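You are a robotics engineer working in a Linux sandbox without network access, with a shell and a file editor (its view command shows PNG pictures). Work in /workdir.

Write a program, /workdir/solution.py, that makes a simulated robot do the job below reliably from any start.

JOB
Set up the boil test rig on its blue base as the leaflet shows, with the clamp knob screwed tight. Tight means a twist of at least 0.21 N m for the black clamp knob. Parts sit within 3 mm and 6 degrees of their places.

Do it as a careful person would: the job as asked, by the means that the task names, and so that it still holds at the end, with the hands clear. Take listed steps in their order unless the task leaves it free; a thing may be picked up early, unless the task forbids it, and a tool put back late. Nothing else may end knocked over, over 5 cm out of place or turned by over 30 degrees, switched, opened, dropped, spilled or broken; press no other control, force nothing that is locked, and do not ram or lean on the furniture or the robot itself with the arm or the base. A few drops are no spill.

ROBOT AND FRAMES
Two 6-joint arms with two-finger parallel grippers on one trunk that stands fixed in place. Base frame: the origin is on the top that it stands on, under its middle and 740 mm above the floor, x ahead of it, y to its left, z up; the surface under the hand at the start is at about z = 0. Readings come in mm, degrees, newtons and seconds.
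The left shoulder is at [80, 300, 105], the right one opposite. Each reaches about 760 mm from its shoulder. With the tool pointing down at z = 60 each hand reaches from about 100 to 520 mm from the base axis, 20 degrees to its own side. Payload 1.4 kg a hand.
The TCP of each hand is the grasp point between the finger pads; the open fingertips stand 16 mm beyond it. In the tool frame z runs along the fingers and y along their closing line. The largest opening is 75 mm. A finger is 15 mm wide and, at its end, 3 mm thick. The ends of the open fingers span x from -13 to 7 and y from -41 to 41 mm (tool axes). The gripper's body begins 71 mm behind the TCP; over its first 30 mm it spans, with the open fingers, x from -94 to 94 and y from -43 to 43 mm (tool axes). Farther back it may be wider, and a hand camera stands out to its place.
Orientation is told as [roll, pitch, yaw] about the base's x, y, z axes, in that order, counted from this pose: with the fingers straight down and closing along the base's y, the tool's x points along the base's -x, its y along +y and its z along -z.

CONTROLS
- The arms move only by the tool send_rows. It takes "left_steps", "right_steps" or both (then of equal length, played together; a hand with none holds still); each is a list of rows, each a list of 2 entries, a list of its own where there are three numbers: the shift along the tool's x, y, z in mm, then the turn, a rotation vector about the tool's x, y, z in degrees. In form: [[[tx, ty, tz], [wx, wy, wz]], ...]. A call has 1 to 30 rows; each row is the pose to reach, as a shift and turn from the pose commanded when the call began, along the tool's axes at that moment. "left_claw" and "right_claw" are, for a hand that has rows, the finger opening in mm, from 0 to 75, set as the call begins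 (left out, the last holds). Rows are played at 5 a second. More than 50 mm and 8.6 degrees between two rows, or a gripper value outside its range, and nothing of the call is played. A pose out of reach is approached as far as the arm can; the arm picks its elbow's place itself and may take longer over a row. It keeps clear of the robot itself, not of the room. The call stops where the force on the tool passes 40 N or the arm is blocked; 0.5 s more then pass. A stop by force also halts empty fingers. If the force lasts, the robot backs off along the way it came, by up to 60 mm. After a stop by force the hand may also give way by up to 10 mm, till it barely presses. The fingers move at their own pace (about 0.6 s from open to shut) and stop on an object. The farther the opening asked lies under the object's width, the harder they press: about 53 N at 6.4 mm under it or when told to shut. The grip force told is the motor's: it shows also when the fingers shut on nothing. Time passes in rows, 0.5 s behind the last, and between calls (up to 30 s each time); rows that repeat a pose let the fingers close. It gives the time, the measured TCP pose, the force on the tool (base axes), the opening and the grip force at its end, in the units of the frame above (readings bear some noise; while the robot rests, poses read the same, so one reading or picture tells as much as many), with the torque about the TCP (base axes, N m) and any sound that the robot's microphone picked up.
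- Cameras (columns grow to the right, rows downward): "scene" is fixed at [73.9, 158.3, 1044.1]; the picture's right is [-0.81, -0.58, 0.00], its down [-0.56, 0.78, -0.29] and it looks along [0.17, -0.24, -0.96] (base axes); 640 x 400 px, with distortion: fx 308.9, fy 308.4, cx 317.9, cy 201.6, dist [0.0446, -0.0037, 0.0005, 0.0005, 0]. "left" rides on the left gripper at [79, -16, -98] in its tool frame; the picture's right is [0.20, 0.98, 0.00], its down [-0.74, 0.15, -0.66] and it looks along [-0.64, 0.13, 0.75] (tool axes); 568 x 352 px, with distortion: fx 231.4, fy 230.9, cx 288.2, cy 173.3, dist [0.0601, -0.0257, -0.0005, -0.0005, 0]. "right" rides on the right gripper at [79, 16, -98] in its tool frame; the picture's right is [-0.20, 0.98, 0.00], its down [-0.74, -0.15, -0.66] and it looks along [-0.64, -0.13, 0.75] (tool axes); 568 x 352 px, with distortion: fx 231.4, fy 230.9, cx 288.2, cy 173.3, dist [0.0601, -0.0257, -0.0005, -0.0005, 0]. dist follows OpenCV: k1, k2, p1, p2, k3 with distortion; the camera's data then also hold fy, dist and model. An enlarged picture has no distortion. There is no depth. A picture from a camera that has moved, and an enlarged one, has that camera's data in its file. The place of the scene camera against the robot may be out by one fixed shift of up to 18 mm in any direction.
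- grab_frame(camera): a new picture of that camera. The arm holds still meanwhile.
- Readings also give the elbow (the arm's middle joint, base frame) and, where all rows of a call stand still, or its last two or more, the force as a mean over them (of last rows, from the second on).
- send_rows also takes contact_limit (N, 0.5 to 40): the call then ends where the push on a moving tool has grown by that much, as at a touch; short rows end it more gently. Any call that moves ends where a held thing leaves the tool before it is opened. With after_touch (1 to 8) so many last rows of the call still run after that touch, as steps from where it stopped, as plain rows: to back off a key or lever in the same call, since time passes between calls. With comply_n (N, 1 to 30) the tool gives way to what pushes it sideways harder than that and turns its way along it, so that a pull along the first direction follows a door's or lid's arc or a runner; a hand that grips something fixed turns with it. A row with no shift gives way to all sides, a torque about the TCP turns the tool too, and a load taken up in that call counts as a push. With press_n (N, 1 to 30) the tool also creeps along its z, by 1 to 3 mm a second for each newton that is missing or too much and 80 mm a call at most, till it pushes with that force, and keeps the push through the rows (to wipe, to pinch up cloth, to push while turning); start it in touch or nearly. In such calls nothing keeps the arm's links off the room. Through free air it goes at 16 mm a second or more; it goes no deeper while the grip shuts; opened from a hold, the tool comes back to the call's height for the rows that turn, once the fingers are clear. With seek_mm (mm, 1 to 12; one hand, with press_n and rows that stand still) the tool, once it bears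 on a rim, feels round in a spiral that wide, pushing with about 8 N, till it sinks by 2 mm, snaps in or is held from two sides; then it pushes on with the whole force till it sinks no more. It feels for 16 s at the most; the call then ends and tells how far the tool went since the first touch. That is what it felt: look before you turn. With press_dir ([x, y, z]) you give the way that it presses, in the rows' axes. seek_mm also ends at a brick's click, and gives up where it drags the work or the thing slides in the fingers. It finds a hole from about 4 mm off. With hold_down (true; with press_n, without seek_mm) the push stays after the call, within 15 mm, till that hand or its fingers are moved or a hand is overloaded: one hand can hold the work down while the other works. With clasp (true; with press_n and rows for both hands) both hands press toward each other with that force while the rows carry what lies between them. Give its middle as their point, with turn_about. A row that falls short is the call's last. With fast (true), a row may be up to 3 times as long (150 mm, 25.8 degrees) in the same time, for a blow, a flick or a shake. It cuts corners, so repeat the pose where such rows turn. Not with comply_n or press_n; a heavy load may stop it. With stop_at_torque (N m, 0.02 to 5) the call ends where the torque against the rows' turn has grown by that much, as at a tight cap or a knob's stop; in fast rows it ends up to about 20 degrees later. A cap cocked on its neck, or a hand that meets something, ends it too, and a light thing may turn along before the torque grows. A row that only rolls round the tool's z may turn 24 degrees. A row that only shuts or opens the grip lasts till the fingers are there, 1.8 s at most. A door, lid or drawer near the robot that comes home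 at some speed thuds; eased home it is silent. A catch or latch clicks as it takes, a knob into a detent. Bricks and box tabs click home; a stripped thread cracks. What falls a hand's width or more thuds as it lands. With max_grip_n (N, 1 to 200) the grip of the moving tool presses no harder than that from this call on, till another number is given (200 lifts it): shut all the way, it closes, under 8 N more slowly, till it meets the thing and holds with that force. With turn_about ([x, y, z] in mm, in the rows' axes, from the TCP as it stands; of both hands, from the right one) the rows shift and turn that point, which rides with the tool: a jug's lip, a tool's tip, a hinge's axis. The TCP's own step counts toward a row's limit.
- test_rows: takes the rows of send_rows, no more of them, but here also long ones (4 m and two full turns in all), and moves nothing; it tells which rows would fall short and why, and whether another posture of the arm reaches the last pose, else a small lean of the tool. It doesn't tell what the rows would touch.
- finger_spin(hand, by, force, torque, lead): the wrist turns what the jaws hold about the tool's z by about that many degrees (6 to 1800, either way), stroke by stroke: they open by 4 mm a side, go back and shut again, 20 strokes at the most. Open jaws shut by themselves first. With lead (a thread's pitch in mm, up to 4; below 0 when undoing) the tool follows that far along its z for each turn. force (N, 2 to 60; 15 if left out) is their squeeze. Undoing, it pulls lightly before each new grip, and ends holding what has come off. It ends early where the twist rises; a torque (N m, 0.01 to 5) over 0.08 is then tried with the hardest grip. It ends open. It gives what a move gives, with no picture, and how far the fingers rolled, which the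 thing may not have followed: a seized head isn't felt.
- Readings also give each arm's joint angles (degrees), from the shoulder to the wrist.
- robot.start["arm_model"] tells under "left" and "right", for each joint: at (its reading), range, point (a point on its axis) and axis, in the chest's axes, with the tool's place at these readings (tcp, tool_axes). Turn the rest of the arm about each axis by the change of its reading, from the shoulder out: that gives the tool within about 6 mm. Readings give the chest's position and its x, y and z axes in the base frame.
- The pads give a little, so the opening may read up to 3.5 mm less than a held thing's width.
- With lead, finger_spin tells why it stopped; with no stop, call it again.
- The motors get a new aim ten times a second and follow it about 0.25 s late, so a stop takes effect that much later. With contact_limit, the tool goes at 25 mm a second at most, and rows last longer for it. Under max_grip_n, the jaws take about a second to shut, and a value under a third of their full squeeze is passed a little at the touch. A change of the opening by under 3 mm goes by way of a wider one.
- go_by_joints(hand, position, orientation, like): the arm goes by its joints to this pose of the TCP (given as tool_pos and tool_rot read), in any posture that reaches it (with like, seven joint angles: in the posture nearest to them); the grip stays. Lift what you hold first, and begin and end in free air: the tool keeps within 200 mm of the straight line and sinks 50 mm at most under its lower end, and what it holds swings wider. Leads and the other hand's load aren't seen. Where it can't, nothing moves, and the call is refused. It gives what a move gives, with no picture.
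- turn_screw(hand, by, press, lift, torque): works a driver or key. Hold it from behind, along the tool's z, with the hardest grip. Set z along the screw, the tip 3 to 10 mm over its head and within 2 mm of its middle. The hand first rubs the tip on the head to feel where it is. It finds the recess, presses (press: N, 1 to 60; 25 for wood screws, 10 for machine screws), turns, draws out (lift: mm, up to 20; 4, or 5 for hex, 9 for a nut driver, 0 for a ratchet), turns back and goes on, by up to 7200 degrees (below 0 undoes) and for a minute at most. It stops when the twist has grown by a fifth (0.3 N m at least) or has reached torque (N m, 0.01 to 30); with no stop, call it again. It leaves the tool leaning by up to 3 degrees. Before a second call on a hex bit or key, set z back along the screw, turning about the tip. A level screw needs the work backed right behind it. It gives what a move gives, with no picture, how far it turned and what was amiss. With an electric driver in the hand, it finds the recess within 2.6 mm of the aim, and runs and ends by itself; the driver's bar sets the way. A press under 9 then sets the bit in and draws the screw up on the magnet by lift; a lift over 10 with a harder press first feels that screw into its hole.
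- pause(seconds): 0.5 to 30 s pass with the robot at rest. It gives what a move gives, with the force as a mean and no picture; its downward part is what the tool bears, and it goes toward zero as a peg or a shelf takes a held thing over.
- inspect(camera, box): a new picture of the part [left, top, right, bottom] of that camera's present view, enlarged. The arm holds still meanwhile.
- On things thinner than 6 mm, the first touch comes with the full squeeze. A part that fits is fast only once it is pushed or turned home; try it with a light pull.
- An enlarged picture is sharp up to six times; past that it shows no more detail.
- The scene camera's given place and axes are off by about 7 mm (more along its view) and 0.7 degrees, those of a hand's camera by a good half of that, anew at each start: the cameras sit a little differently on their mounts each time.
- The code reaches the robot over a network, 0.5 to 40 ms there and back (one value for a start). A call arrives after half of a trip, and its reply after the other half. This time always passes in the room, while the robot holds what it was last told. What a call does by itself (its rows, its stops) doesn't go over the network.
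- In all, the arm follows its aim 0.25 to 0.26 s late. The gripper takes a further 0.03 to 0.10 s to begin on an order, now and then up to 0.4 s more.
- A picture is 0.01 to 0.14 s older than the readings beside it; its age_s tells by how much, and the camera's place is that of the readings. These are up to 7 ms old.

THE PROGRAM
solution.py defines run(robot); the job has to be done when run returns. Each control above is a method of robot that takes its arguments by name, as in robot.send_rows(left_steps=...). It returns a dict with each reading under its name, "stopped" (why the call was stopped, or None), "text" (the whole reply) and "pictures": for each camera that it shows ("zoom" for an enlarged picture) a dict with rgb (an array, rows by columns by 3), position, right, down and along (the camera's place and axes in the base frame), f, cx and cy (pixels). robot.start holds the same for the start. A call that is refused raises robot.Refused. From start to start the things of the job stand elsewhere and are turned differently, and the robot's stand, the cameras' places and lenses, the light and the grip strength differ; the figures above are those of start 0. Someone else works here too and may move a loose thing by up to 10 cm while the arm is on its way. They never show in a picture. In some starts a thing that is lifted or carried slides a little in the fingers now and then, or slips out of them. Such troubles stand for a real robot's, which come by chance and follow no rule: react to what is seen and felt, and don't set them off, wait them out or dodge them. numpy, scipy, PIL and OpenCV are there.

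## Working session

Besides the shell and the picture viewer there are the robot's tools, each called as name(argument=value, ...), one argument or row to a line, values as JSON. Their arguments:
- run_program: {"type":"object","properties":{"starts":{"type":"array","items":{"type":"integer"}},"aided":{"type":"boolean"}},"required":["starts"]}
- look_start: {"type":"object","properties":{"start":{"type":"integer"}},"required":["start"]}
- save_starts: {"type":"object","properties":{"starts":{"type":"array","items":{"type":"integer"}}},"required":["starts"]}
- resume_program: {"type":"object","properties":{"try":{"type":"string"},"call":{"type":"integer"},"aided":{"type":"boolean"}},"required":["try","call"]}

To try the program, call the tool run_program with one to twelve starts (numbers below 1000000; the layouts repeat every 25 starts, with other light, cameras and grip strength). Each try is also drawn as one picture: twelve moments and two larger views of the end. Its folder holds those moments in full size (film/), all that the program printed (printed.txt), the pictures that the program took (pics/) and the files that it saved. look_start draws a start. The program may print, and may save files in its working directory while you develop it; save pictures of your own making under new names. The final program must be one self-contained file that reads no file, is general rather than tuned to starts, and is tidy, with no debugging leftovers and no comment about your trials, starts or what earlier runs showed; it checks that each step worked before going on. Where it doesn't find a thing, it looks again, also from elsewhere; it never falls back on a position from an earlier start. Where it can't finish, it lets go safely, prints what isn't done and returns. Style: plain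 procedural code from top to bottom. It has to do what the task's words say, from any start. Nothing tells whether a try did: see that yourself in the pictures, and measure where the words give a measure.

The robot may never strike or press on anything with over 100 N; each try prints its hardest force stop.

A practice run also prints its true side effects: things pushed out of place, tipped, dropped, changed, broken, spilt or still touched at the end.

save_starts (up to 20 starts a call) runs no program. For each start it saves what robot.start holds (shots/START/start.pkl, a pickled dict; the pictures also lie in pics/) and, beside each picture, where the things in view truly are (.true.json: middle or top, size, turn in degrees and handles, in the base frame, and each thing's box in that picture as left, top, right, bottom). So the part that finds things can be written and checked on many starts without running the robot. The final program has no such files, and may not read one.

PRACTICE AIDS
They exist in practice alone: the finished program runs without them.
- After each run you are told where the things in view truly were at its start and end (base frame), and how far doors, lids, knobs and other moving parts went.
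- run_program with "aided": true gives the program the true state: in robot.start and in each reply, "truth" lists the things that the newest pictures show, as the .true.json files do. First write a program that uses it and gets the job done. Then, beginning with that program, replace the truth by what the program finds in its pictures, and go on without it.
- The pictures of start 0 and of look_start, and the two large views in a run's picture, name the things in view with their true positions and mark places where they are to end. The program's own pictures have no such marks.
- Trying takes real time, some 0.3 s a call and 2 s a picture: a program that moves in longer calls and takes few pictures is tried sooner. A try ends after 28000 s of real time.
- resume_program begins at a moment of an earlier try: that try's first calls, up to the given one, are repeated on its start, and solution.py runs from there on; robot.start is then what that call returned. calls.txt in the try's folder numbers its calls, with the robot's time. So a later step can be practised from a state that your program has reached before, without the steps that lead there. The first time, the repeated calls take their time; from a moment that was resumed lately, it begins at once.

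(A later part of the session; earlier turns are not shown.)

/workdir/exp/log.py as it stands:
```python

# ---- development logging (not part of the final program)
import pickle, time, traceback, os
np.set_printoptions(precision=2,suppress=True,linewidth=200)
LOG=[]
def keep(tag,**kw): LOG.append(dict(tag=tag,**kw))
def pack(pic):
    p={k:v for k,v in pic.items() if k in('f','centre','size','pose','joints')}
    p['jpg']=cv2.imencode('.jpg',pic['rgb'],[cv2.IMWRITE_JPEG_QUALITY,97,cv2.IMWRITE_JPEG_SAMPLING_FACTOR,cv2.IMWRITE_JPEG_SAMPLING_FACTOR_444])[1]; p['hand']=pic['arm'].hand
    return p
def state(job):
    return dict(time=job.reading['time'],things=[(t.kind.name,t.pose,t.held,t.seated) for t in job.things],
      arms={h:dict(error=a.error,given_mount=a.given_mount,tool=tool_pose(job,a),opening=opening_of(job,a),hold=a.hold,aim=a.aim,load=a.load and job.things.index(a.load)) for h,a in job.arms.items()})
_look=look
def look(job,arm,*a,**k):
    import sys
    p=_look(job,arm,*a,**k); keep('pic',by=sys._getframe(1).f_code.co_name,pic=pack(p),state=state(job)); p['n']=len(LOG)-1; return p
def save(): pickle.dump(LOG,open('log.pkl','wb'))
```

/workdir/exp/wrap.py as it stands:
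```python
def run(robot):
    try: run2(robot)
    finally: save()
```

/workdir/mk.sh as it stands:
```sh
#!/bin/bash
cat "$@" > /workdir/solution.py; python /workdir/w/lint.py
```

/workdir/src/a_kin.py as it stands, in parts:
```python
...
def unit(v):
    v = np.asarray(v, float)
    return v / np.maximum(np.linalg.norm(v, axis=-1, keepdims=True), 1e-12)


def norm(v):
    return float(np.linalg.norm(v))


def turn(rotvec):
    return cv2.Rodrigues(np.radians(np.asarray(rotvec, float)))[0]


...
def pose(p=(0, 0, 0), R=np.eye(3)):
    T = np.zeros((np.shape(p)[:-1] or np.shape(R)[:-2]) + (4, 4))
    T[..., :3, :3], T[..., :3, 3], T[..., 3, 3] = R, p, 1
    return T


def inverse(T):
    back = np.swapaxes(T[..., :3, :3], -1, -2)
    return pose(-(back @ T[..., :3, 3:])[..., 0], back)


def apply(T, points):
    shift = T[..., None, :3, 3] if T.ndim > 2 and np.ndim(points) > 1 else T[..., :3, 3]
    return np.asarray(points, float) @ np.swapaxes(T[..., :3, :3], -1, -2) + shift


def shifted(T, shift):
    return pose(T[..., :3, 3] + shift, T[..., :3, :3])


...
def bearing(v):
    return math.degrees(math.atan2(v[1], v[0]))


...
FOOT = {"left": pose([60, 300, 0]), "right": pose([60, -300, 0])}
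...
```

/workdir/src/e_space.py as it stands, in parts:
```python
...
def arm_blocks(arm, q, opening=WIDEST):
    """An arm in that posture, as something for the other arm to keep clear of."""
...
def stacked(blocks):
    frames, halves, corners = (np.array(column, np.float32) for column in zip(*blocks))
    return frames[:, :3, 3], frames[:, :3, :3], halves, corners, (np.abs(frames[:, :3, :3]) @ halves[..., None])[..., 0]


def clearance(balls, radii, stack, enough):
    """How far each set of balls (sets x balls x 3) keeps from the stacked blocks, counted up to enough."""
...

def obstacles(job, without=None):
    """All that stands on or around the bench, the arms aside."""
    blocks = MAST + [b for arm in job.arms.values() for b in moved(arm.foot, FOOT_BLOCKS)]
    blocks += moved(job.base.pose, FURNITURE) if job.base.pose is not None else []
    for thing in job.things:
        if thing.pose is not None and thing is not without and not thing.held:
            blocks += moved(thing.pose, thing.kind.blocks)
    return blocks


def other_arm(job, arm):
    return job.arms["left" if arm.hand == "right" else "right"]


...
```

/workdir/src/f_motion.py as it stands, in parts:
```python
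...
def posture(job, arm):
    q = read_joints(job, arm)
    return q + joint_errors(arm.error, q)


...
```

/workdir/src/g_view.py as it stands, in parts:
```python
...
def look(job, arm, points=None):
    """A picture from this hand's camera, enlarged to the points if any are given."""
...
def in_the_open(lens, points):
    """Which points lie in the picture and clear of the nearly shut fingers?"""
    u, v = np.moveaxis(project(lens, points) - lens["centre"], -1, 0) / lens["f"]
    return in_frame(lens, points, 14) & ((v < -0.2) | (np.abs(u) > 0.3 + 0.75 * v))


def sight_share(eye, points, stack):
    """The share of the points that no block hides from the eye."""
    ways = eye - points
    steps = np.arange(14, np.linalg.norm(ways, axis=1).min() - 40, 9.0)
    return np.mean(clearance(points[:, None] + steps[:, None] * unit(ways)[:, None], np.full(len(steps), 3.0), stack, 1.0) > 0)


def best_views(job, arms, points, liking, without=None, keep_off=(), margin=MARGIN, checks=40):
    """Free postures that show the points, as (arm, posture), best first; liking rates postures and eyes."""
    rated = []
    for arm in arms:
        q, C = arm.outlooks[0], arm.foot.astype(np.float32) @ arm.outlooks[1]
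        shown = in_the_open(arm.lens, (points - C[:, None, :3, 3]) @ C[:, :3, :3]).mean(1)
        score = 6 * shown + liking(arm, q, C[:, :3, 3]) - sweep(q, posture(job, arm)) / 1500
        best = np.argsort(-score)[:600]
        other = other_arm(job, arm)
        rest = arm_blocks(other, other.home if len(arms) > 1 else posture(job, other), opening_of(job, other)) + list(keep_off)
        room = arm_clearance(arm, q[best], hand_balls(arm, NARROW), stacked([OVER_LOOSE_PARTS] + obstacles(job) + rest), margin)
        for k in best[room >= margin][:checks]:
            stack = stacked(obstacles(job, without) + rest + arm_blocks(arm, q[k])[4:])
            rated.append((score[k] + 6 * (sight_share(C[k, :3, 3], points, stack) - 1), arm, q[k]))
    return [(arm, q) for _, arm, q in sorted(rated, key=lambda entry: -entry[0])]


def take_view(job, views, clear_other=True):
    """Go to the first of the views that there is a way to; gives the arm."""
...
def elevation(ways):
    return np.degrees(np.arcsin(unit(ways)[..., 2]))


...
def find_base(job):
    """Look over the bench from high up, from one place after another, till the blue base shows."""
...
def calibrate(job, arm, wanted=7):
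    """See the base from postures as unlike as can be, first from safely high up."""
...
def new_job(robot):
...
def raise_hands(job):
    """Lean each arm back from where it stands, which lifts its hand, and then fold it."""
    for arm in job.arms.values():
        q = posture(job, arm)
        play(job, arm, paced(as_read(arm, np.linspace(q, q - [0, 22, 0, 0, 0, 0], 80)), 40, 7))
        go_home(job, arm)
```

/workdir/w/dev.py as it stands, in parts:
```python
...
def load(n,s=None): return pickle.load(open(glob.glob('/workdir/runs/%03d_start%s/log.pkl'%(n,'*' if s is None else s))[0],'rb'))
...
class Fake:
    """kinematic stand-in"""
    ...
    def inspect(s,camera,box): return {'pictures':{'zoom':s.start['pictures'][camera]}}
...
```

View /workdir/w/a.png

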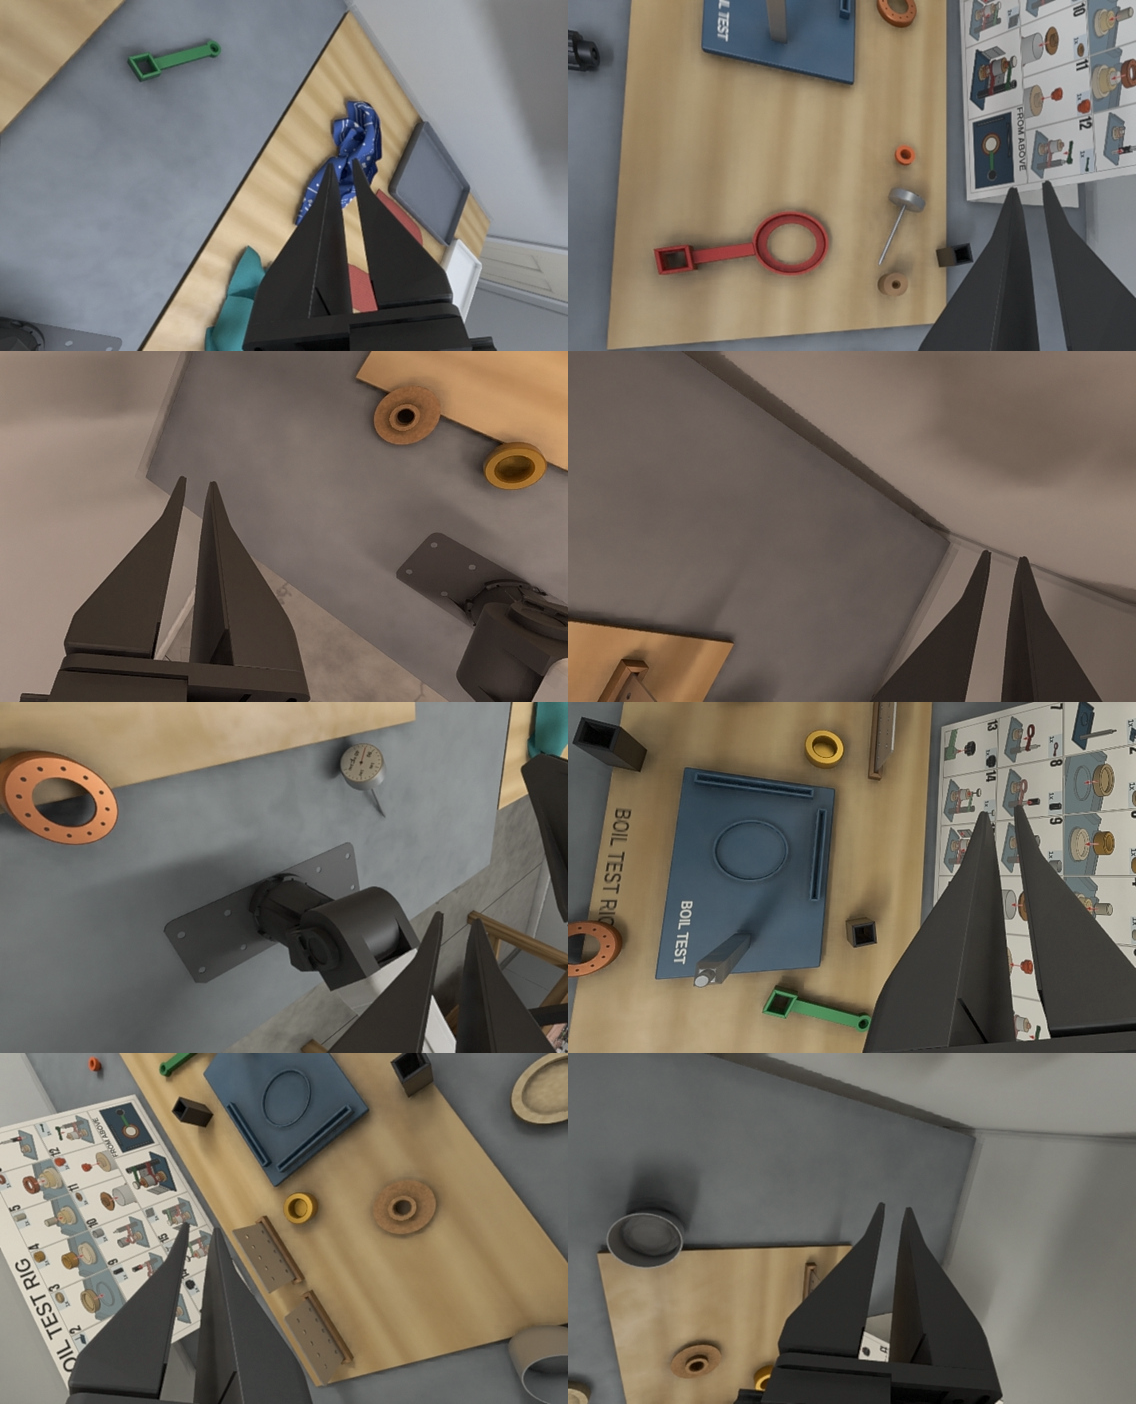

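```bash
cd /workdir && python - <<'E'
import json,glob
for s in range(25):
    T={}
    for f in glob.glob(f'shots/{s}/pics/000_*.true.json'):
        for t in json.load(open(f))['things']: T[t['name'],tuple(t['centre'])]=t
    P=[t for t in T.values() if t['name'].split()[-1] in 'tile burner roll ring spacer pot lid bung arm thermometer screen knob'.split()]
    print(s,len(P),*['%s:%d'%(t['name'].split()[-1 if t['name'].split()[-1]!='ring' else -2],t['tilt']) for t in P if t['tilt']>2 and not(t['tilt']==90 and 'therm' in t['name'])])
E
python - <<'E'
p='/workdir/src/g_view.py'; s=open(p).read()
a=s.index("def sight_share("); b=s.index("def best_views(")
s=s[:a]+'''def in_sight(eye, points, stack):
    """Which points does no block hide from the eye?"""
    ways = eye - points
    steps = np.arange(14, np.linalg.norm(ways, axis=1).min() - 40, 9.0)
    return clearance(points[:, None] + steps[:, None] * unit(ways)[:, None], np.full(len(steps), 3.0), stack, 1.0) > 0


'''+s[b:]
s=s.replace("6 * (sight_share(C[k, :3, 3], points, stack) - 1)","6 * in_sight(C[k, :3, 3], points, stack).mean()")
open(p,'w').write(s)
E
cat > src/h_survey.py <<'E'


def bench_spots(job):
    """A grid over the part of the table where loose things can lie."""
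    spots = np.array([(x, y, 15.0) for x in range(-10, 640, 25) for y in range(-600, 601, 25)]) + job.base.pose[1, 3] * Y
    near = np.min([np.linalg.norm(spots - foot[:3, 3], axis=1) for foot in FOOT.values()], 0) < 600
    fixed = [thing for thing in job.things if thing in job.parts]
    return spots[near & (clearance(spots[:, None], [0.0], stacked(obstacles(job, *fixed)), 20) > 12)]


def survey(job, spots, done, side=0 * X):
    """Look over the spots, view by view, till done() holds; side tilts the choice of views to one side."""
    while len(spots) and not done():
        apart = np.linalg.norm(spots[:, None] - spots, axis=2)
        middle = spots[((apart < 150).sum(1) - np.linalg.norm(spots - job.base.pose[:3, 3], axis=1) / 12).argmax()]
        away = np.linalg.norm(spots - middle, axis=1)

        def liking(arm, q, eyes):
            ways = eyes - middle
            return np.minimum(elevation(ways), 72) / 12 - np.abs(np.linalg.norm(ways, axis=1) - 400) / 100 + 4 * unit(ways) @ side

        try:
            arm = take_view(job, best_views(job, list(job.arms.values()), job.dice.permutation(spots[away < 190])[:24], liking, checks=10))
            seen = scan(job, arm, spots)
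        except Trouble:
            seen = away < 80
        spots = spots[~seen & (away > 45)]


def well_seen(job, pic, spots):
    eye, arm = pic["pose"][:3, 3], pic["arm"]
    other = other_arm(job, arm)
    seen = in_the_open(arm.lens, apply(inverse(pic["pose"]), spots)) & (elevation(eye - spots) > 42) & (np.linalg.norm(eye - spots, axis=1) < 560)
    if seen.any():
        blocks = obstacles(job, *job.parts[:-2]) + arm_blocks(other, posture(job, other)) + arm_blocks(arm, posture(job, arm))[4:]
        seen[seen] = in_sight(eye, spots[seen], stacked(blocks))
    return seen
E
python - <<'E'
p='/workdir/src/e_space.py'; s=open(p).read()
s=s.replace("def obstacles(job, without=None):","def obstacles(job, *without):").replace("thing is not without and not thing.held","not thing.held and not any(thing is other for other in without)")
open(p,'w').write(s)
p='/workdir/src/h_survey.py'; s=open(p).read()
s=s.replace("    fixed = [thing for thing in job.things if thing in job.parts]\n","").replace("obstacles(job, *fixed)","obstacles(job, *job.parts)")
open(p,'w').write(s)
E
cat > exp/e9.py <<'E'
def scan(job,arm,spots):
    p=look(job,arm); seen=well_seen(job,p,spots); tiles=[]
    for i in range(3):
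        for j in range(3):
            z=job.robot.inspect(camera=arm.hand,box=[i*189,j*117,i*189+190,j*117+118])['pictures']['zoom']
            tiles.append(dict(f=z['f'],centre=np.array([z['cx'],z['cy']]),jpg=cv2.imencode('.jpg',z['rgb'],[cv2.IMWRITE_JPEG_QUALITY,95,cv2.IMWRITE_JPEG_SAMPLING_FACTOR,cv2.IMWRITE_JPEG_SAMPLING_FACTOR_444])[1]))
    LOG[-1].update(tiles=tiles,spots=spots,seen=seen,reading={k:v for k,v in job.reading.items() if k not in('text','pictures')}); print(seen.sum(),end=' ')
    return seen
def run2(robot):
    job=new_job(robot); raise_hands(job)
    arm=find_base(job)
    for a in (arm,other_arm(job,arm)): calibrate(job,a)
    B=job.base.pose; print('base',B[:2,3],round(bearing(B[:3,0]),2),job.reading['time'])
    keep('cal',s={h:a.sightings for h,a in job.arms.items()},state=state(job))
    job.leaflet.pose=shifted(job.base.pose,[190,-25,-9])
    for t,y in zip(job.parts[-2:],(175,300)): t.pose=B@pose([111,y,45],turn(Z*90))
    survey(job,bench_spots(job),lambda:False); print(job.reading['time'])
E
./mk.sh src/[a-h]_*.py exp/log.py exp/wrap.py exp/e9.py; cd w; cat > t7.py <<'E'
exec(open('dev.py').read())
job=new_job(Fake(16)); raise_hands(job); job.base.pose=B=pose([314,-20,9]); job.leaflet.pose=shifted(job.base.pose,[190,-25,-9])
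for t,y in zip(job.parts[-2:],(175,300)): t.pose=B@pose([111,y,45],turn(Z*90))
def scan(job,arm,spots):
    p=look(job,arm); seen=well_seen(job,p,spots); print(arm.hand[0],seen.sum(),len(spots),end='; '); return seen
t=time.time(); survey(job,bench_spots(job),lambda:False); print(job.reading['time'],time.time()-t)
E
python t7.py
```

```text
0 15 tile:13 pot:7
1 15 burner:25 simmer:20 arm:27
2 14 roll:90
3 15 pot:7 pot:11
4 14 pot:15 arm:6
5 15 lid:14 knob:3
6 15 burner:25 pot:11 arm:6
7 15
8 14
9 15 tile:17 burner:17 pot:12 lid:14 knob:90
10 15 burner:18 spacer:90
11 14 tile:12 spacer:90 bung:4
12 15 pot:11 thermometer:76
13 15 simmer:16
14 15 burner:28 spacer:90 pot:11
15 15 pot:4 lid:13 knob:3
16 14 tile:11 spacer:90 pot:5 pot:13 bung:180
17 14
18 15 burner:19
19 14
20 15 tile:14 simmer:13 lid:22
21 15 spacer:90 lid:14 arm:9
22 14 burner:16 arm:6 screen:3
23 14 pot:18
24 15 pot:12
r 208 976; l 170 768; l 95 598; l 122 503; r 58 381; l 69 323; r 83 254; l 41 171; r 58 130; r 5 72; l 16 67; l 2 51; l 10 49; r 11 39; l 18 28; l 1 10; r 6 9; r 2 3; r 1 1; 128.7 1.5768258571624756
```

```bash
cd /workdir && ls && ls src exp w && wc -l src/*.py
```

```text
exp
mk.sh
pics
runs
shots
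solution.py
src
start0
w
exp:
common.py
e1.py
e2.py
e3.py
e4.py
e5.py
e6.py
e7.py
e8.py
e9.py
log.py
wrap.py

src:
a_kin.py
b_mesh.py
c_fit.py
d_parts.py
e_space.py
f_motion.py
g_view.py
h_survey.py

w:
a.png
b.png
base.pkl
base2.pkl
c3.pkl
c4.pkl
cal.py
cal2.py
cal21.pkl
cal3.py
cal4.py
dev.py
fb.py
fb2.py
fb3.py
fp.py
gr.py
gr2.py
gr3.py
kin0.py
lg.py
lint.py
parts0.py
room.py
scenes0.png
scenes18.png
scenes9.png
t.py
t1.py
t2.py
t3.py
t4.py
t5.py
t6.py
t7.py
  176 src/a_kin.py
   88 src/b_mesh.py
  176 src/c_fit.py
  106 src/d_parts.py
  157 src/e_space.py
  129 src/f_motion.py
  236 src/g_view.py
   36 src/h_survey.py
 1104 total
```

```bash
cd /workdir && cat src/a_kin.py src/b_mesh.py src/c_fit.py
```

```text
import math
from types import SimpleNamespace as Record

import cv2
import numpy as np
from scipy.sparse.csgraph import dijkstra
from scipy.spatial.transform import Rotation


class Trouble(Exception):
    """A step that could not be done as planned."""


# ---------------------------------------------------------------- poses
# A pose is a 4 x 4 matrix in millimetres, or an array of them; angles are in degrees.

X, Y, Z = np.eye(3)
HANDS = ("left", "right")


def unit(v):
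    v = np.asarray(v, float)
    return v / np.maximum(np.linalg.norm(v, axis=-1, keepdims=True), 1e-12)


def norm(v):
    return float(np.linalg.norm(v))


def turn(rotvec):
    return cv2.Rodrigues(np.radians(np.asarray(rotvec, float)))[0]


def spin(axis, angles):
    """Turns about one unit axis by an array of angles."""
    x, y, z = axis
    K, a = np.array([[0, -z, y], [z, 0, -x], [-y, x, 0]]), np.radians(angles)[..., None, None]
    return np.eye(3) + np.sin(a) * K + (1 - np.cos(a)) * (K @ K)


def rotvec_of(R):
    return Rotation.from_matrix(R).as_rotvec(degrees=True)


def pose(p=(0, 0, 0), R=np.eye(3)):
    T = np.zeros((np.shape(p)[:-1] or np.shape(R)[:-2]) + (4, 4))
    T[..., :3, :3], T[..., :3, 3], T[..., 3, 3] = R, p, 1
    return T


def inverse(T):
    back = np.swapaxes(T[..., :3, :3], -1, -2)
    return pose(-(back @ T[..., :3, 3:])[..., 0], back)


def apply(T, points):
    shift = T[..., None, :3, 3] if T.ndim > 2 and np.ndim(points) > 1 else T[..., :3, 3]
    return np.asarray(points, float) @ np.swapaxes(T[..., :3, :3], -1, -2) + shift


def shifted(T, shift):
    return pose(T[..., :3, 3] + shift, T[..., :3, :3])


def turned(T, rotvec, about):
    R = turn(rotvec)
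    return pose(about - R @ about, R) @ T


def angle_between(a, b):
    return math.degrees(math.acos(np.clip(unit(a) @ unit(b), -1, 1)))


def wrap(angle, period=360.0):
    return (angle + period / 2) % period - period / 2


def heading(angle):
    return np.array([math.cos(math.radians(angle)), math.sin(math.radians(angle)), 0.0])


def bearing(v):
    return math.degrees(math.atan2(v[1], v[0]))


def between(A, B, s):
    return pose(A[:3, 3] + s * (B[:3, 3] - A[:3, 3]), turn(s * rotvec_of(B[:3, :3] @ A[:3, :3].T)) @ A[:3, :3])


def gap(A, B):
    return norm(A[:3, 3] - B[:3, 3]), norm(rotvec_of(A[:3, :3] @ B[:3, :3].T))


TOOL_DOWN = np.diag([-1.0, 1.0, -1.0])


def tool_axes(yaw, lean):
    """Fingers closing level, leaning from straight down toward the heading yaw."""
    return turn(Z * yaw) @ turn(-Y * lean) @ TOOL_DOWN


# ---------------------------------------------------------------- arm kinematics
# Joint values here: swing, shoulder, elbow, wrist pitch, wrist yaw, roll, the same way round for both arms.

FOOT = {"left": pose([60, 300, 0]), "right": pose([60, -300, 0])}
SHOULDER = np.array([20.0, 0.0, 105.0])
UPPER_ARM = np.array([0.0, 0.0, 264.0])
FOREARM = np.array([245.0, 0.0, 60.0])
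WRIST = np.array([74.0, 0.0, 0.0])
FLANGE_TO_TOOL = pose([166.3, 0.0, -44.0], np.array([[0.0, 0, 1], [0, 1, 0], [-1, 0, 0]]))
JOINT_AXES = np.array([Z, Y, Y, Y, -Z, X])
JOINT_STEPS = np.array([0 * X, SHOULDER, UPPER_ARM, FOREARM, WRIST, 0 * X])
LOWEST = np.array([-148.0, -88, -88, -88, -88, -118])
HIGHEST = np.array([148.0, 118, 85, 88, 88, 118])
LINK_MASSES = ((1.47, (0, 0, 132)), (0.98, (122, 0, 54)), (0.47, (55, 0, 30)), (0.4, (30, 0, 0)), (0.6, (85, 0, 0)))
LEAST_WRIST_REACH = 60.0


def chain(foot, q):
    """The frames of the six links and of the tool, for one set of joint values or an array of them."""
    frames = [foot]
    for step, axis, angle in zip(JOINT_STEPS, JOINT_AXES, np.moveaxis(q, -1, 0)):
        frames.append(frames[-1] @ pose(step, spin(axis, angle)))
    return frames[1:] + [frames[-1] @ FLANGE_TO_TOOL]


def wrist_reach(q):
    """How far the wrist stands out from the swing axis; near it, a tool pose no longer tells the swing."""
    a, b, c = np.moveaxis(np.radians(np.cumsum(q[..., 1:4], -1)), -1, 0)
    return SHOULDER[0] + UPPER_ARM[2] * np.sin(a) + FOREARM[0] * np.cos(b) + FOREARM[2] * np.sin(b) + WRIST[0] * np.cos(c)


def weight_torques(q):
    """The torques of the arm's own weight on its joints, in N m."""
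    frames = chain(np.eye(4), q)
    torques, mass, moment = np.zeros(q.shape), 0.0, 0.0
    for joint in range(5, 0, -1):
        kg, centre = LINK_MASSES[joint - 1]
        mass, moment = mass + kg, moment + kg * apply(frames[joint], centre)
        lever = moment - mass * frames[joint][..., :3, 3]
        torques[..., joint] = (np.cross(lever, -0.00981 * Z) * (frames[joint][..., :3, :3] @ JOINT_AXES[joint])).sum(-1)
    return torques


def solve_joints(foot, T, offsets=0.0):
    """The joint values for tool poses, and about how many degrees they keep from their limits."""
    T = inverse(foot) @ T
    x, z = T[..., :3, 0], T[..., :3, 2]
    w = T[..., :3, 3] - 166.3 * z - 44.0 * x
    swing = np.arctan2(w[..., 1], w[..., 0])
    c, s = np.cos(swing), np.sin(swing)
    z_out, z_side = c * z[..., 0] + s * z[..., 1], c * z[..., 1] - s * z[..., 0]
    x_out = c * x[..., 0] + s * x[..., 1]
    y_out = c * T[..., 0, 1] + s * T[..., 1, 1]
    pitch = np.arctan2(-z[..., 2], z_out)
    yaw = -np.arcsin(np.clip(z_side, -1, 1))
    sp, cp = np.sin(pitch), np.cos(pitch)
    roll = np.arctan2(sp * y_out + cp * T[..., 2, 1], -(sp * x_out + cp * x[..., 2]))
    out = np.hypot(w[..., 0], w[..., 1]) - SHOULDER[0] - WRIST[0] * cp
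    up = w[..., 2] - SHOULDER[2] + WRIST[0] * sp
    a, b, d = norm(UPPER_ARM), norm(FOREARM), np.hypot(out, up)
    shoulder = np.arctan2(out, up) - np.arccos(np.clip((a * a + d * d - b * b) / (2 * a * d), -1, 1))
    elbow = np.arccos(np.clip((d * d - a * a - b * b) / (2 * a * b), -1, 1)) - math.atan2(FOREARM[0], FOREARM[2])
    q = np.degrees(np.stack([swing, shoulder, elbow, pitch - shoulder - elbow, yaw, roll], -1))
    room = np.minimum(q - offsets - LOWEST, HIGHEST + offsets - q).min(-1)
    return q, np.minimum(room, np.minimum(a + b - 6 - d, wrist_reach(q) - LEAST_WRIST_REACH) / 2)


def joint_reading(hand, reading):
    a, side = reading[hand + "_joint angles"], -1 if hand == "left" else 1
    return np.array([side * a[0], a[1], a[3] - 90, a[4], side * (a[5] - 90), side * a[6]])


def tool_reading(hand, reading):
    R = Rotation.from_euler("xyz", reading[hand + "_tool_rot"], degrees=True).as_matrix()
    return pose(reading[hand + "_tool_pos"], R @ TOOL_DOWN)


# ---------------------------------------------------------------- meshes

def loft(rings, closed=False):
    """A solid through a row of outlines with equally many points; capped, or closed on itself like a tyre."""
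    rings = np.asarray(rings, float)
    m, n = rings.shape[:2]
    i, j = np.meshgrid(np.arange(m if closed else m - 1), np.arange(n), indexing="ij")
    a, b, c, d = (((i + di) % m * n + (j + dj) % n).ravel() for di, dj in ((0, 0), (0, 1), (1, 1), (1, 0)))
    faces = [np.stack([a, b, c], 1), np.stack([a, c, d], 1)]
    if not closed:
        k = np.arange(1, n - 1)
        faces += [np.stack([0 * k, k + 1, k], 1), np.stack([0 * k, k, k + 1], 1) + (m - 1) * n]
    return rings.reshape(-1, 3), np.vstack(faces)


def lathe(profile, at=(0, 0), closed=False, sides=40):
    """Turn a profile of (radius, height) about an upright axis."""
    a = np.arange(sides) * 2 * math.pi / sides
    grow = 1 + (1 - math.cos(math.pi / sides)) * 2 / 3
    return loft([np.stack([at[0] + grow * r * np.cos(a), at[1] + grow * r * np.sin(a), z + 0 * a], 1)
                 for r, z in profile], closed)


def prism(profile, at=(0, 0), closed=False):
    """A solid of rectangular sections (half length in x, half length in y, height)."""
    return loft([[(at[0] + sx * hx, at[1] + sy * hy, z) for sx, sy in ((1, 1), (-1, 1), (-1, -1), (1, -1))]
                 for hx, hy, z in profile], closed)


def square(profile, at=(0, 0), closed=False):
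    return prism([(h, h, z) for h, z in profile], at, closed)


def placed(T, solid):
    return apply(T, solid[0]), solid[1]


def mesh(*solids, sharp=0.85):
    """Join solids and list their edges with the two faces at each; sharp is the cosine under which a fold shows."""
    starts = np.cumsum([0] + [len(v) for v, _ in solids])
    V = np.vstack([v for v, _ in solids])
    F = np.vstack([f + s for (_, f), s in zip(solids, starts)])
    N = unit(np.cross(V[F[:, 1]] - V[F[:, 0]], V[F[:, 2]] - V[F[:, 0]]))
    ends = np.sort(np.stack([F, np.roll(F, -1, 1)], 2).reshape(-1, 2), 1)
    order = np.lexsort(ends.T)
    ends, sides = ends[order][::2], (order // 3).reshape(-1, 2)
    bend = (N[sides[:, 0]] * N[sides[:, 1]]).sum(1)
    real = bend < 0.99999
    middle = (V.min(0) + V.max(0)) / 2
    return {"V": V, "F": F, "N": N, "D": (N * V[F[:, 0]]).sum(1), "ends": ends[real], "sides": sides[real],
            "fold": bend[real] < sharp, "middle": middle, "radius": np.linalg.norm(V - middle, axis=1).max()}


def hidden(shape, eye, points, margin=0.5):
    """Which points does the shape hide from the eye? All in the shape's own frame."""
    rays = points - eye
    to_middle = shape["middle"] - eye
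    along = np.clip(rays @ to_middle / (rays * rays).sum(1), 0, 1)
    near = np.flatnonzero(np.linalg.norm(along[:, None] * rays - to_middle, axis=1) < shape["radius"])
    result = np.zeros(len(points), bool)
    height = shape["N"] @ eye - shape["D"]
    front = height > 0
    if len(near) and front.any():
        a, b, c = (shape["V"][shape["F"][front]] - eye).transpose(1, 0, 2)
        rays = rays[near].astype(np.float32)
        walls = [rays @ np.cross(u, v).astype(np.float32).T for u, v in ((b, a), (c, b), (a, c))]
        i, j = np.nonzero((walls[0] >= 0) & (walls[1] >= 0) & (walls[2] >= 0))
        slope = (rays[i] * shape["N"][front][j]).sum(1)
        reach = -height[front][j] / np.minimum(slope, -1e-9)
        result[near[i[(1 - reach) * np.linalg.norm(rays[i], axis=1) > margin]]] = True
    return result


def edge_points(shape, eye, count):
    """Points spread along the edges that show from the eye: place, direction, and whether it is an outline."""
    front = (shape["N"] @ eye > shape["D"])[shape["sides"]]
    outline = front[:, 0] != front[:, 1]
    use = np.flatnonzero(outline | (front[:, 0] & shape["fold"]))
    a, b = shape["V"][shape["ends"][use]].transpose(1, 0, 2)
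    length = np.linalg.norm(np.cross(b - a, unit(a - eye)), axis=1) + 1e-9
    total = np.cumsum(length)
    spots = (np.arange(count) + 0.5) * total[-1] / count
    k = np.searchsorted(total, spots)
    points = b[k] - ((total[k] - spots) / length[k])[:, None] * (b - a)[k]
    seen = ~hidden(shape, eye, points)
    return points[seen], unit(b - a)[k][seen], outline[use][k][seen]


# ---------------------------------------------------------------- pictures and edge fitting
# A picture keeps its lens data and its tones on a log scale, so that edges count alike in light and shade.

LOG_TONE = np.log(np.arange(256) + 20.0).astype(np.float32)


def picture_of(shot):
    rgb = np.ascontiguousarray(shot["rgb"])
    return {"rgb": rgb, "tone": cv2.GaussianBlur(LOG_TONE[rgb], (0, 0), 0.7), "f": float(shot["f"]),
            "centre": np.array([shot["cx"], shot["cy"]], float), "size": np.array(rgb.shape[1::-1])}


def project(pic, points):
    return pic["f"] * points[..., :2] / np.maximum(points[..., 2:], 1.0) + pic["centre"]


def in_frame(pic, points, border=3):
    uv = project(pic, points)
    return (points[..., 2] > 15) & (uv >= border).all(-1) & (uv < pic["size"] - 1 - border).all(-1)


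def sample(image, uv):
    return cv2.remap(image, uv.astype(np.float32), None, cv2.INTER_LINEAR, borderMode=cv2.BORDER_REPLICATE)


def visible_edges(pic, shape, T, count, blockers=()):
    """The shape's edge points that the picture shows; T and the blockers' poses are in the camera's frame."""
    points, ways, outline = edge_points(shape, inverse(T)[:3, 3], count)
    seen = apply(T, points)
    keep = in_frame(pic, seen)
    for other, To in blockers:
        back = inverse(To)
        keep[keep] = ~hidden(other, back[:3, 3], apply(back, seen[keep]))
    return points[keep], ways[keep], outline[keep]


def edge_normals(pic, T, points, ways):
    seen = apply(T, points)
    uv = project(pic, seen)
    along = unit(project(pic, seen + 0.1 * ways @ T[:3, :3].T) - uv)
    return uv, np.stack([-along[:, 1], along[:, 0]], 1), along


def edge_strength(pic, uv, across, along, offsets):
    """How sharply the tone changes across each edge at each offset, less what changes along it."""
    spots = uv[:, None] + offsets[None, :, None] * across[:, None]

    def tone(a, b):
        return sample(pic["tone"], spots + (a * across + b * along)[:, None])

    corners = tone(1, 1.5), tone(1, -1.5), tone(-1, 1.5), tone(-1, -1.5)
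    step = np.linalg.norm(corners[0] + corners[1] - corners[2] - corners[3] + tone(1, 0) - tone(-1, 0), axis=2) / 3
    drift = np.linalg.norm(corners[0] - corners[1] + corners[2] - corners[3], axis=2) / 3
    return np.maximum(step - drift, 0)


def edge_candidates(pic, uv, across, along, reach):
    """For each point, the offsets of the edges found across it and how much each counts (0 to 1)."""
    offsets = np.arange(-reach - 1, reach + 2.0)
    g = edge_strength(pic, uv, across, along, offsets)
    before, here, after = g[:, :-2], g[:, 1:-1], g[:, 2:]
    peak = (here > before) & (here >= after)
    exact = offsets[1:-1] + np.clip(0.5 * (after - before) / np.maximum(2 * here - before - after, 1e-6), -0.5, 0.5)
    weight = np.where(peak, here ** 2 / (here ** 2 + 0.06 ** 2), 0) * (0.5 + 0.5 * here / (here.max(1, keepdims=True) + 1e-6))
    best = np.argsort(-weight, 1)[:, :5]
    return np.take_along_axis(exact, best, 1), np.take_along_axis(weight, best, 1)


def match(found, weight, offset, spread):
    """Each point's distance to the edge that best explains it, and the trust in that."""
    likely = weight * np.exp(-0.5 * ((found - offset[:, None]) / spread) ** 2)
    total = likely.sum(1)
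    return (likely * found).sum(1) / np.maximum(total, 1e-9) - offset, total / (total + 0.15)


def motion_rows(pic, T, points, across, middle):
    """Pixels that each point moves across its edge per mm and degree of the shape's own motion."""
    seen = apply(T, points)
    flat = seen[:, :2] / seen[:, 2:]
    pull = np.column_stack([across, -(across * flat).sum(1)]) * (pic["f"] / seen[:, 2:]) @ T[:3, :3]
    return np.hstack([pull, np.radians(np.cross(points - middle, pull))])


def nudge(step, middle):
    R = turn(step[3:])
    return pose(middle + step[:3] - R @ middle, R)


def nudge_of(T, middle):
    return np.concatenate([apply(T, middle) - middle, rotvec_of(T[:3, :3])])


def fit_pose(shape, T, sights, prior, reach=(10, 5, 2.5), count=320):
    """Move a shape from T till its edges lie on those in the pictures.

    sights holds (picture, camera pose, blockers); prior is the information (6 x 6) that holds the shape
    to T, on its own axes. Gives the pose, the share of edges found and the information the pictures add.
    """
    start, middle = T, shape["middle"]
    share, told = 0.0, np.zeros((6, 6))
    for pixels in reach:
        data = []
        for pic, C, blockers in sights:
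            back = inverse(C)
            points, ways, outline = visible_edges(pic, shape, back @ T, count, [(m, back @ To) for m, To in blockers])
            if len(points) > 5:
                uv, across, along = edge_normals(pic, back @ T, points, ways)
                data.append((motion_rows(pic, back @ T, points, across, middle), np.where(outline, 1.0, 0.7),
                             *edge_candidates(pic, uv, across, along, math.ceil(max(1.5 * pixels, 4)))))
        if not data:
            return T, 0.0, told
        J, worth = np.vstack([d[0] for d in data]), np.concatenate([d[1] for d in data])
        found, weight = np.vstack([d[2] for d in data]), np.vstack([d[3] for d in data])
        gone, step = nudge_of(inverse(start) @ T, middle), np.zeros(6)
        for spread in pixels * np.array([0.8, 0.8, 0.65, 0.5, 0.4, 0.4]):
            miss, trust = match(found, weight, J @ step, spread)
            w = trust * worth / (POINTS_PER_CLUE * max(spread, 1.0) ** 2)
            told = J.T @ (J * w[:, None])
            step += np.linalg.solve(told + prior, J.T @ (w * miss) - prior @ (gone + step))
        share = float((weight * np.exp(-0.5 * ((found - (J @ step)[:, None]) / 1.3) ** 2)).max(1) @ worth / worth.sum())
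        T = T @ nudge(step, middle)
    return T, share, told


POINTS_PER_CLUE = 6.0


def held_by(mm, degrees):
    return np.diag(1.0 / np.concatenate([np.broadcast_to(mm, 3), np.broadcast_to(degrees, 3)]) ** 2)


def edge_maps(pic, shrink):
    """For eight directions, how much of an edge runs that way at each pixel of the shrunk picture."""
    if ("edges", shrink) not in pic:
        tone = cv2.resize(pic["tone"], None, fx=1 / shrink, fy=1 / shrink, interpolation=cv2.INTER_AREA)
        gx, gy = (cv2.Sobel(tone, cv2.CV_32F, dx, 1 - dx, scale=0.25) for dx in (1, 0))
        xx, xy, yy = (gx * gx).sum(2), (gx * gy).sum(2), (gy * gy).sum(2)
        power = np.hypot(xx - yy, 2 * xy)
        way, strength = np.arctan2(2 * xy, xx - yy), power / (power + 0.08 ** 2)
        maps = []
        for k in range(8):
            here = strength * np.maximum(np.cos(way - k * math.pi / 4), 0) ** 2
            maps.append((cv2.GaussianBlur(here, (0, 0), 0.8) - 0.6 * cv2.blur(here, (13, 13))).astype(np.float32))
        pic["edges", shrink] = maps
    return pic["edges", shrink]


def window(image, left, top, width, height):
    """A part of the image, filled up with zeros beyond its border."""
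    if left >= 0 and top >= 0 and left + width <= image.shape[1] and top + height <= image.shape[0]:
        return image[top:top + height, left:left + width]
    part = np.zeros((height, width) + image.shape[2:], image.dtype)
    x0, y0, x1, y1 = max(left, 0), max(top, 0), min(left + width, image.shape[1]), min(top + height, image.shape[0])
    if x1 > x0 and y1 > y0:
        part[y0 - top:y1 - top, x0 - left:x1 - left] = image[y0:y1, x0:x1]
    return part


def best_shifts(pic, shape, T, pixels, shrink=2, most=3, count=160):
    """Slide the shape's edges over the picture; the best shifts as (score, shift in pixels)."""
    points, ways, outline = edge_points(shape, inverse(T)[:3, 3], count)
    ahead = apply(T, points)[:, 2] > 15
    if ahead.sum() < 8:
        return []
    uv, across, _ = edge_normals(pic, T, points[ahead], ways[ahead])
    maps, r = edge_maps(pic, shrink), int(pixels / shrink)
    kinds = np.round(np.arctan2(across[:, 1], across[:, 0]) * 8 / math.pi).astype(int) % 8
    worth = np.where(outline[ahead], 1.0, 0.6)
    score = np.zeros((2 * r + 1, 2 * r + 1), np.float32)
    for (x, y), kind, w in zip(np.round((uv + 0.5) / shrink - 0.5).astype(int) - r, kinds, worth / worth.sum()):
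        score += np.float32(w) * window(maps[kind], x, y, 2 * r + 1, 2 * r + 1)
    peaks = np.argwhere(score == cv2.dilate(score, np.ones((7, 7))))
    peaks = peaks[np.argsort(-score[peaks[:, 0], peaks[:, 1]])[:most]]
    return [(float(score[y, x]), shrink * np.array([x - r, y - r], float)) for y, x in peaks]
```

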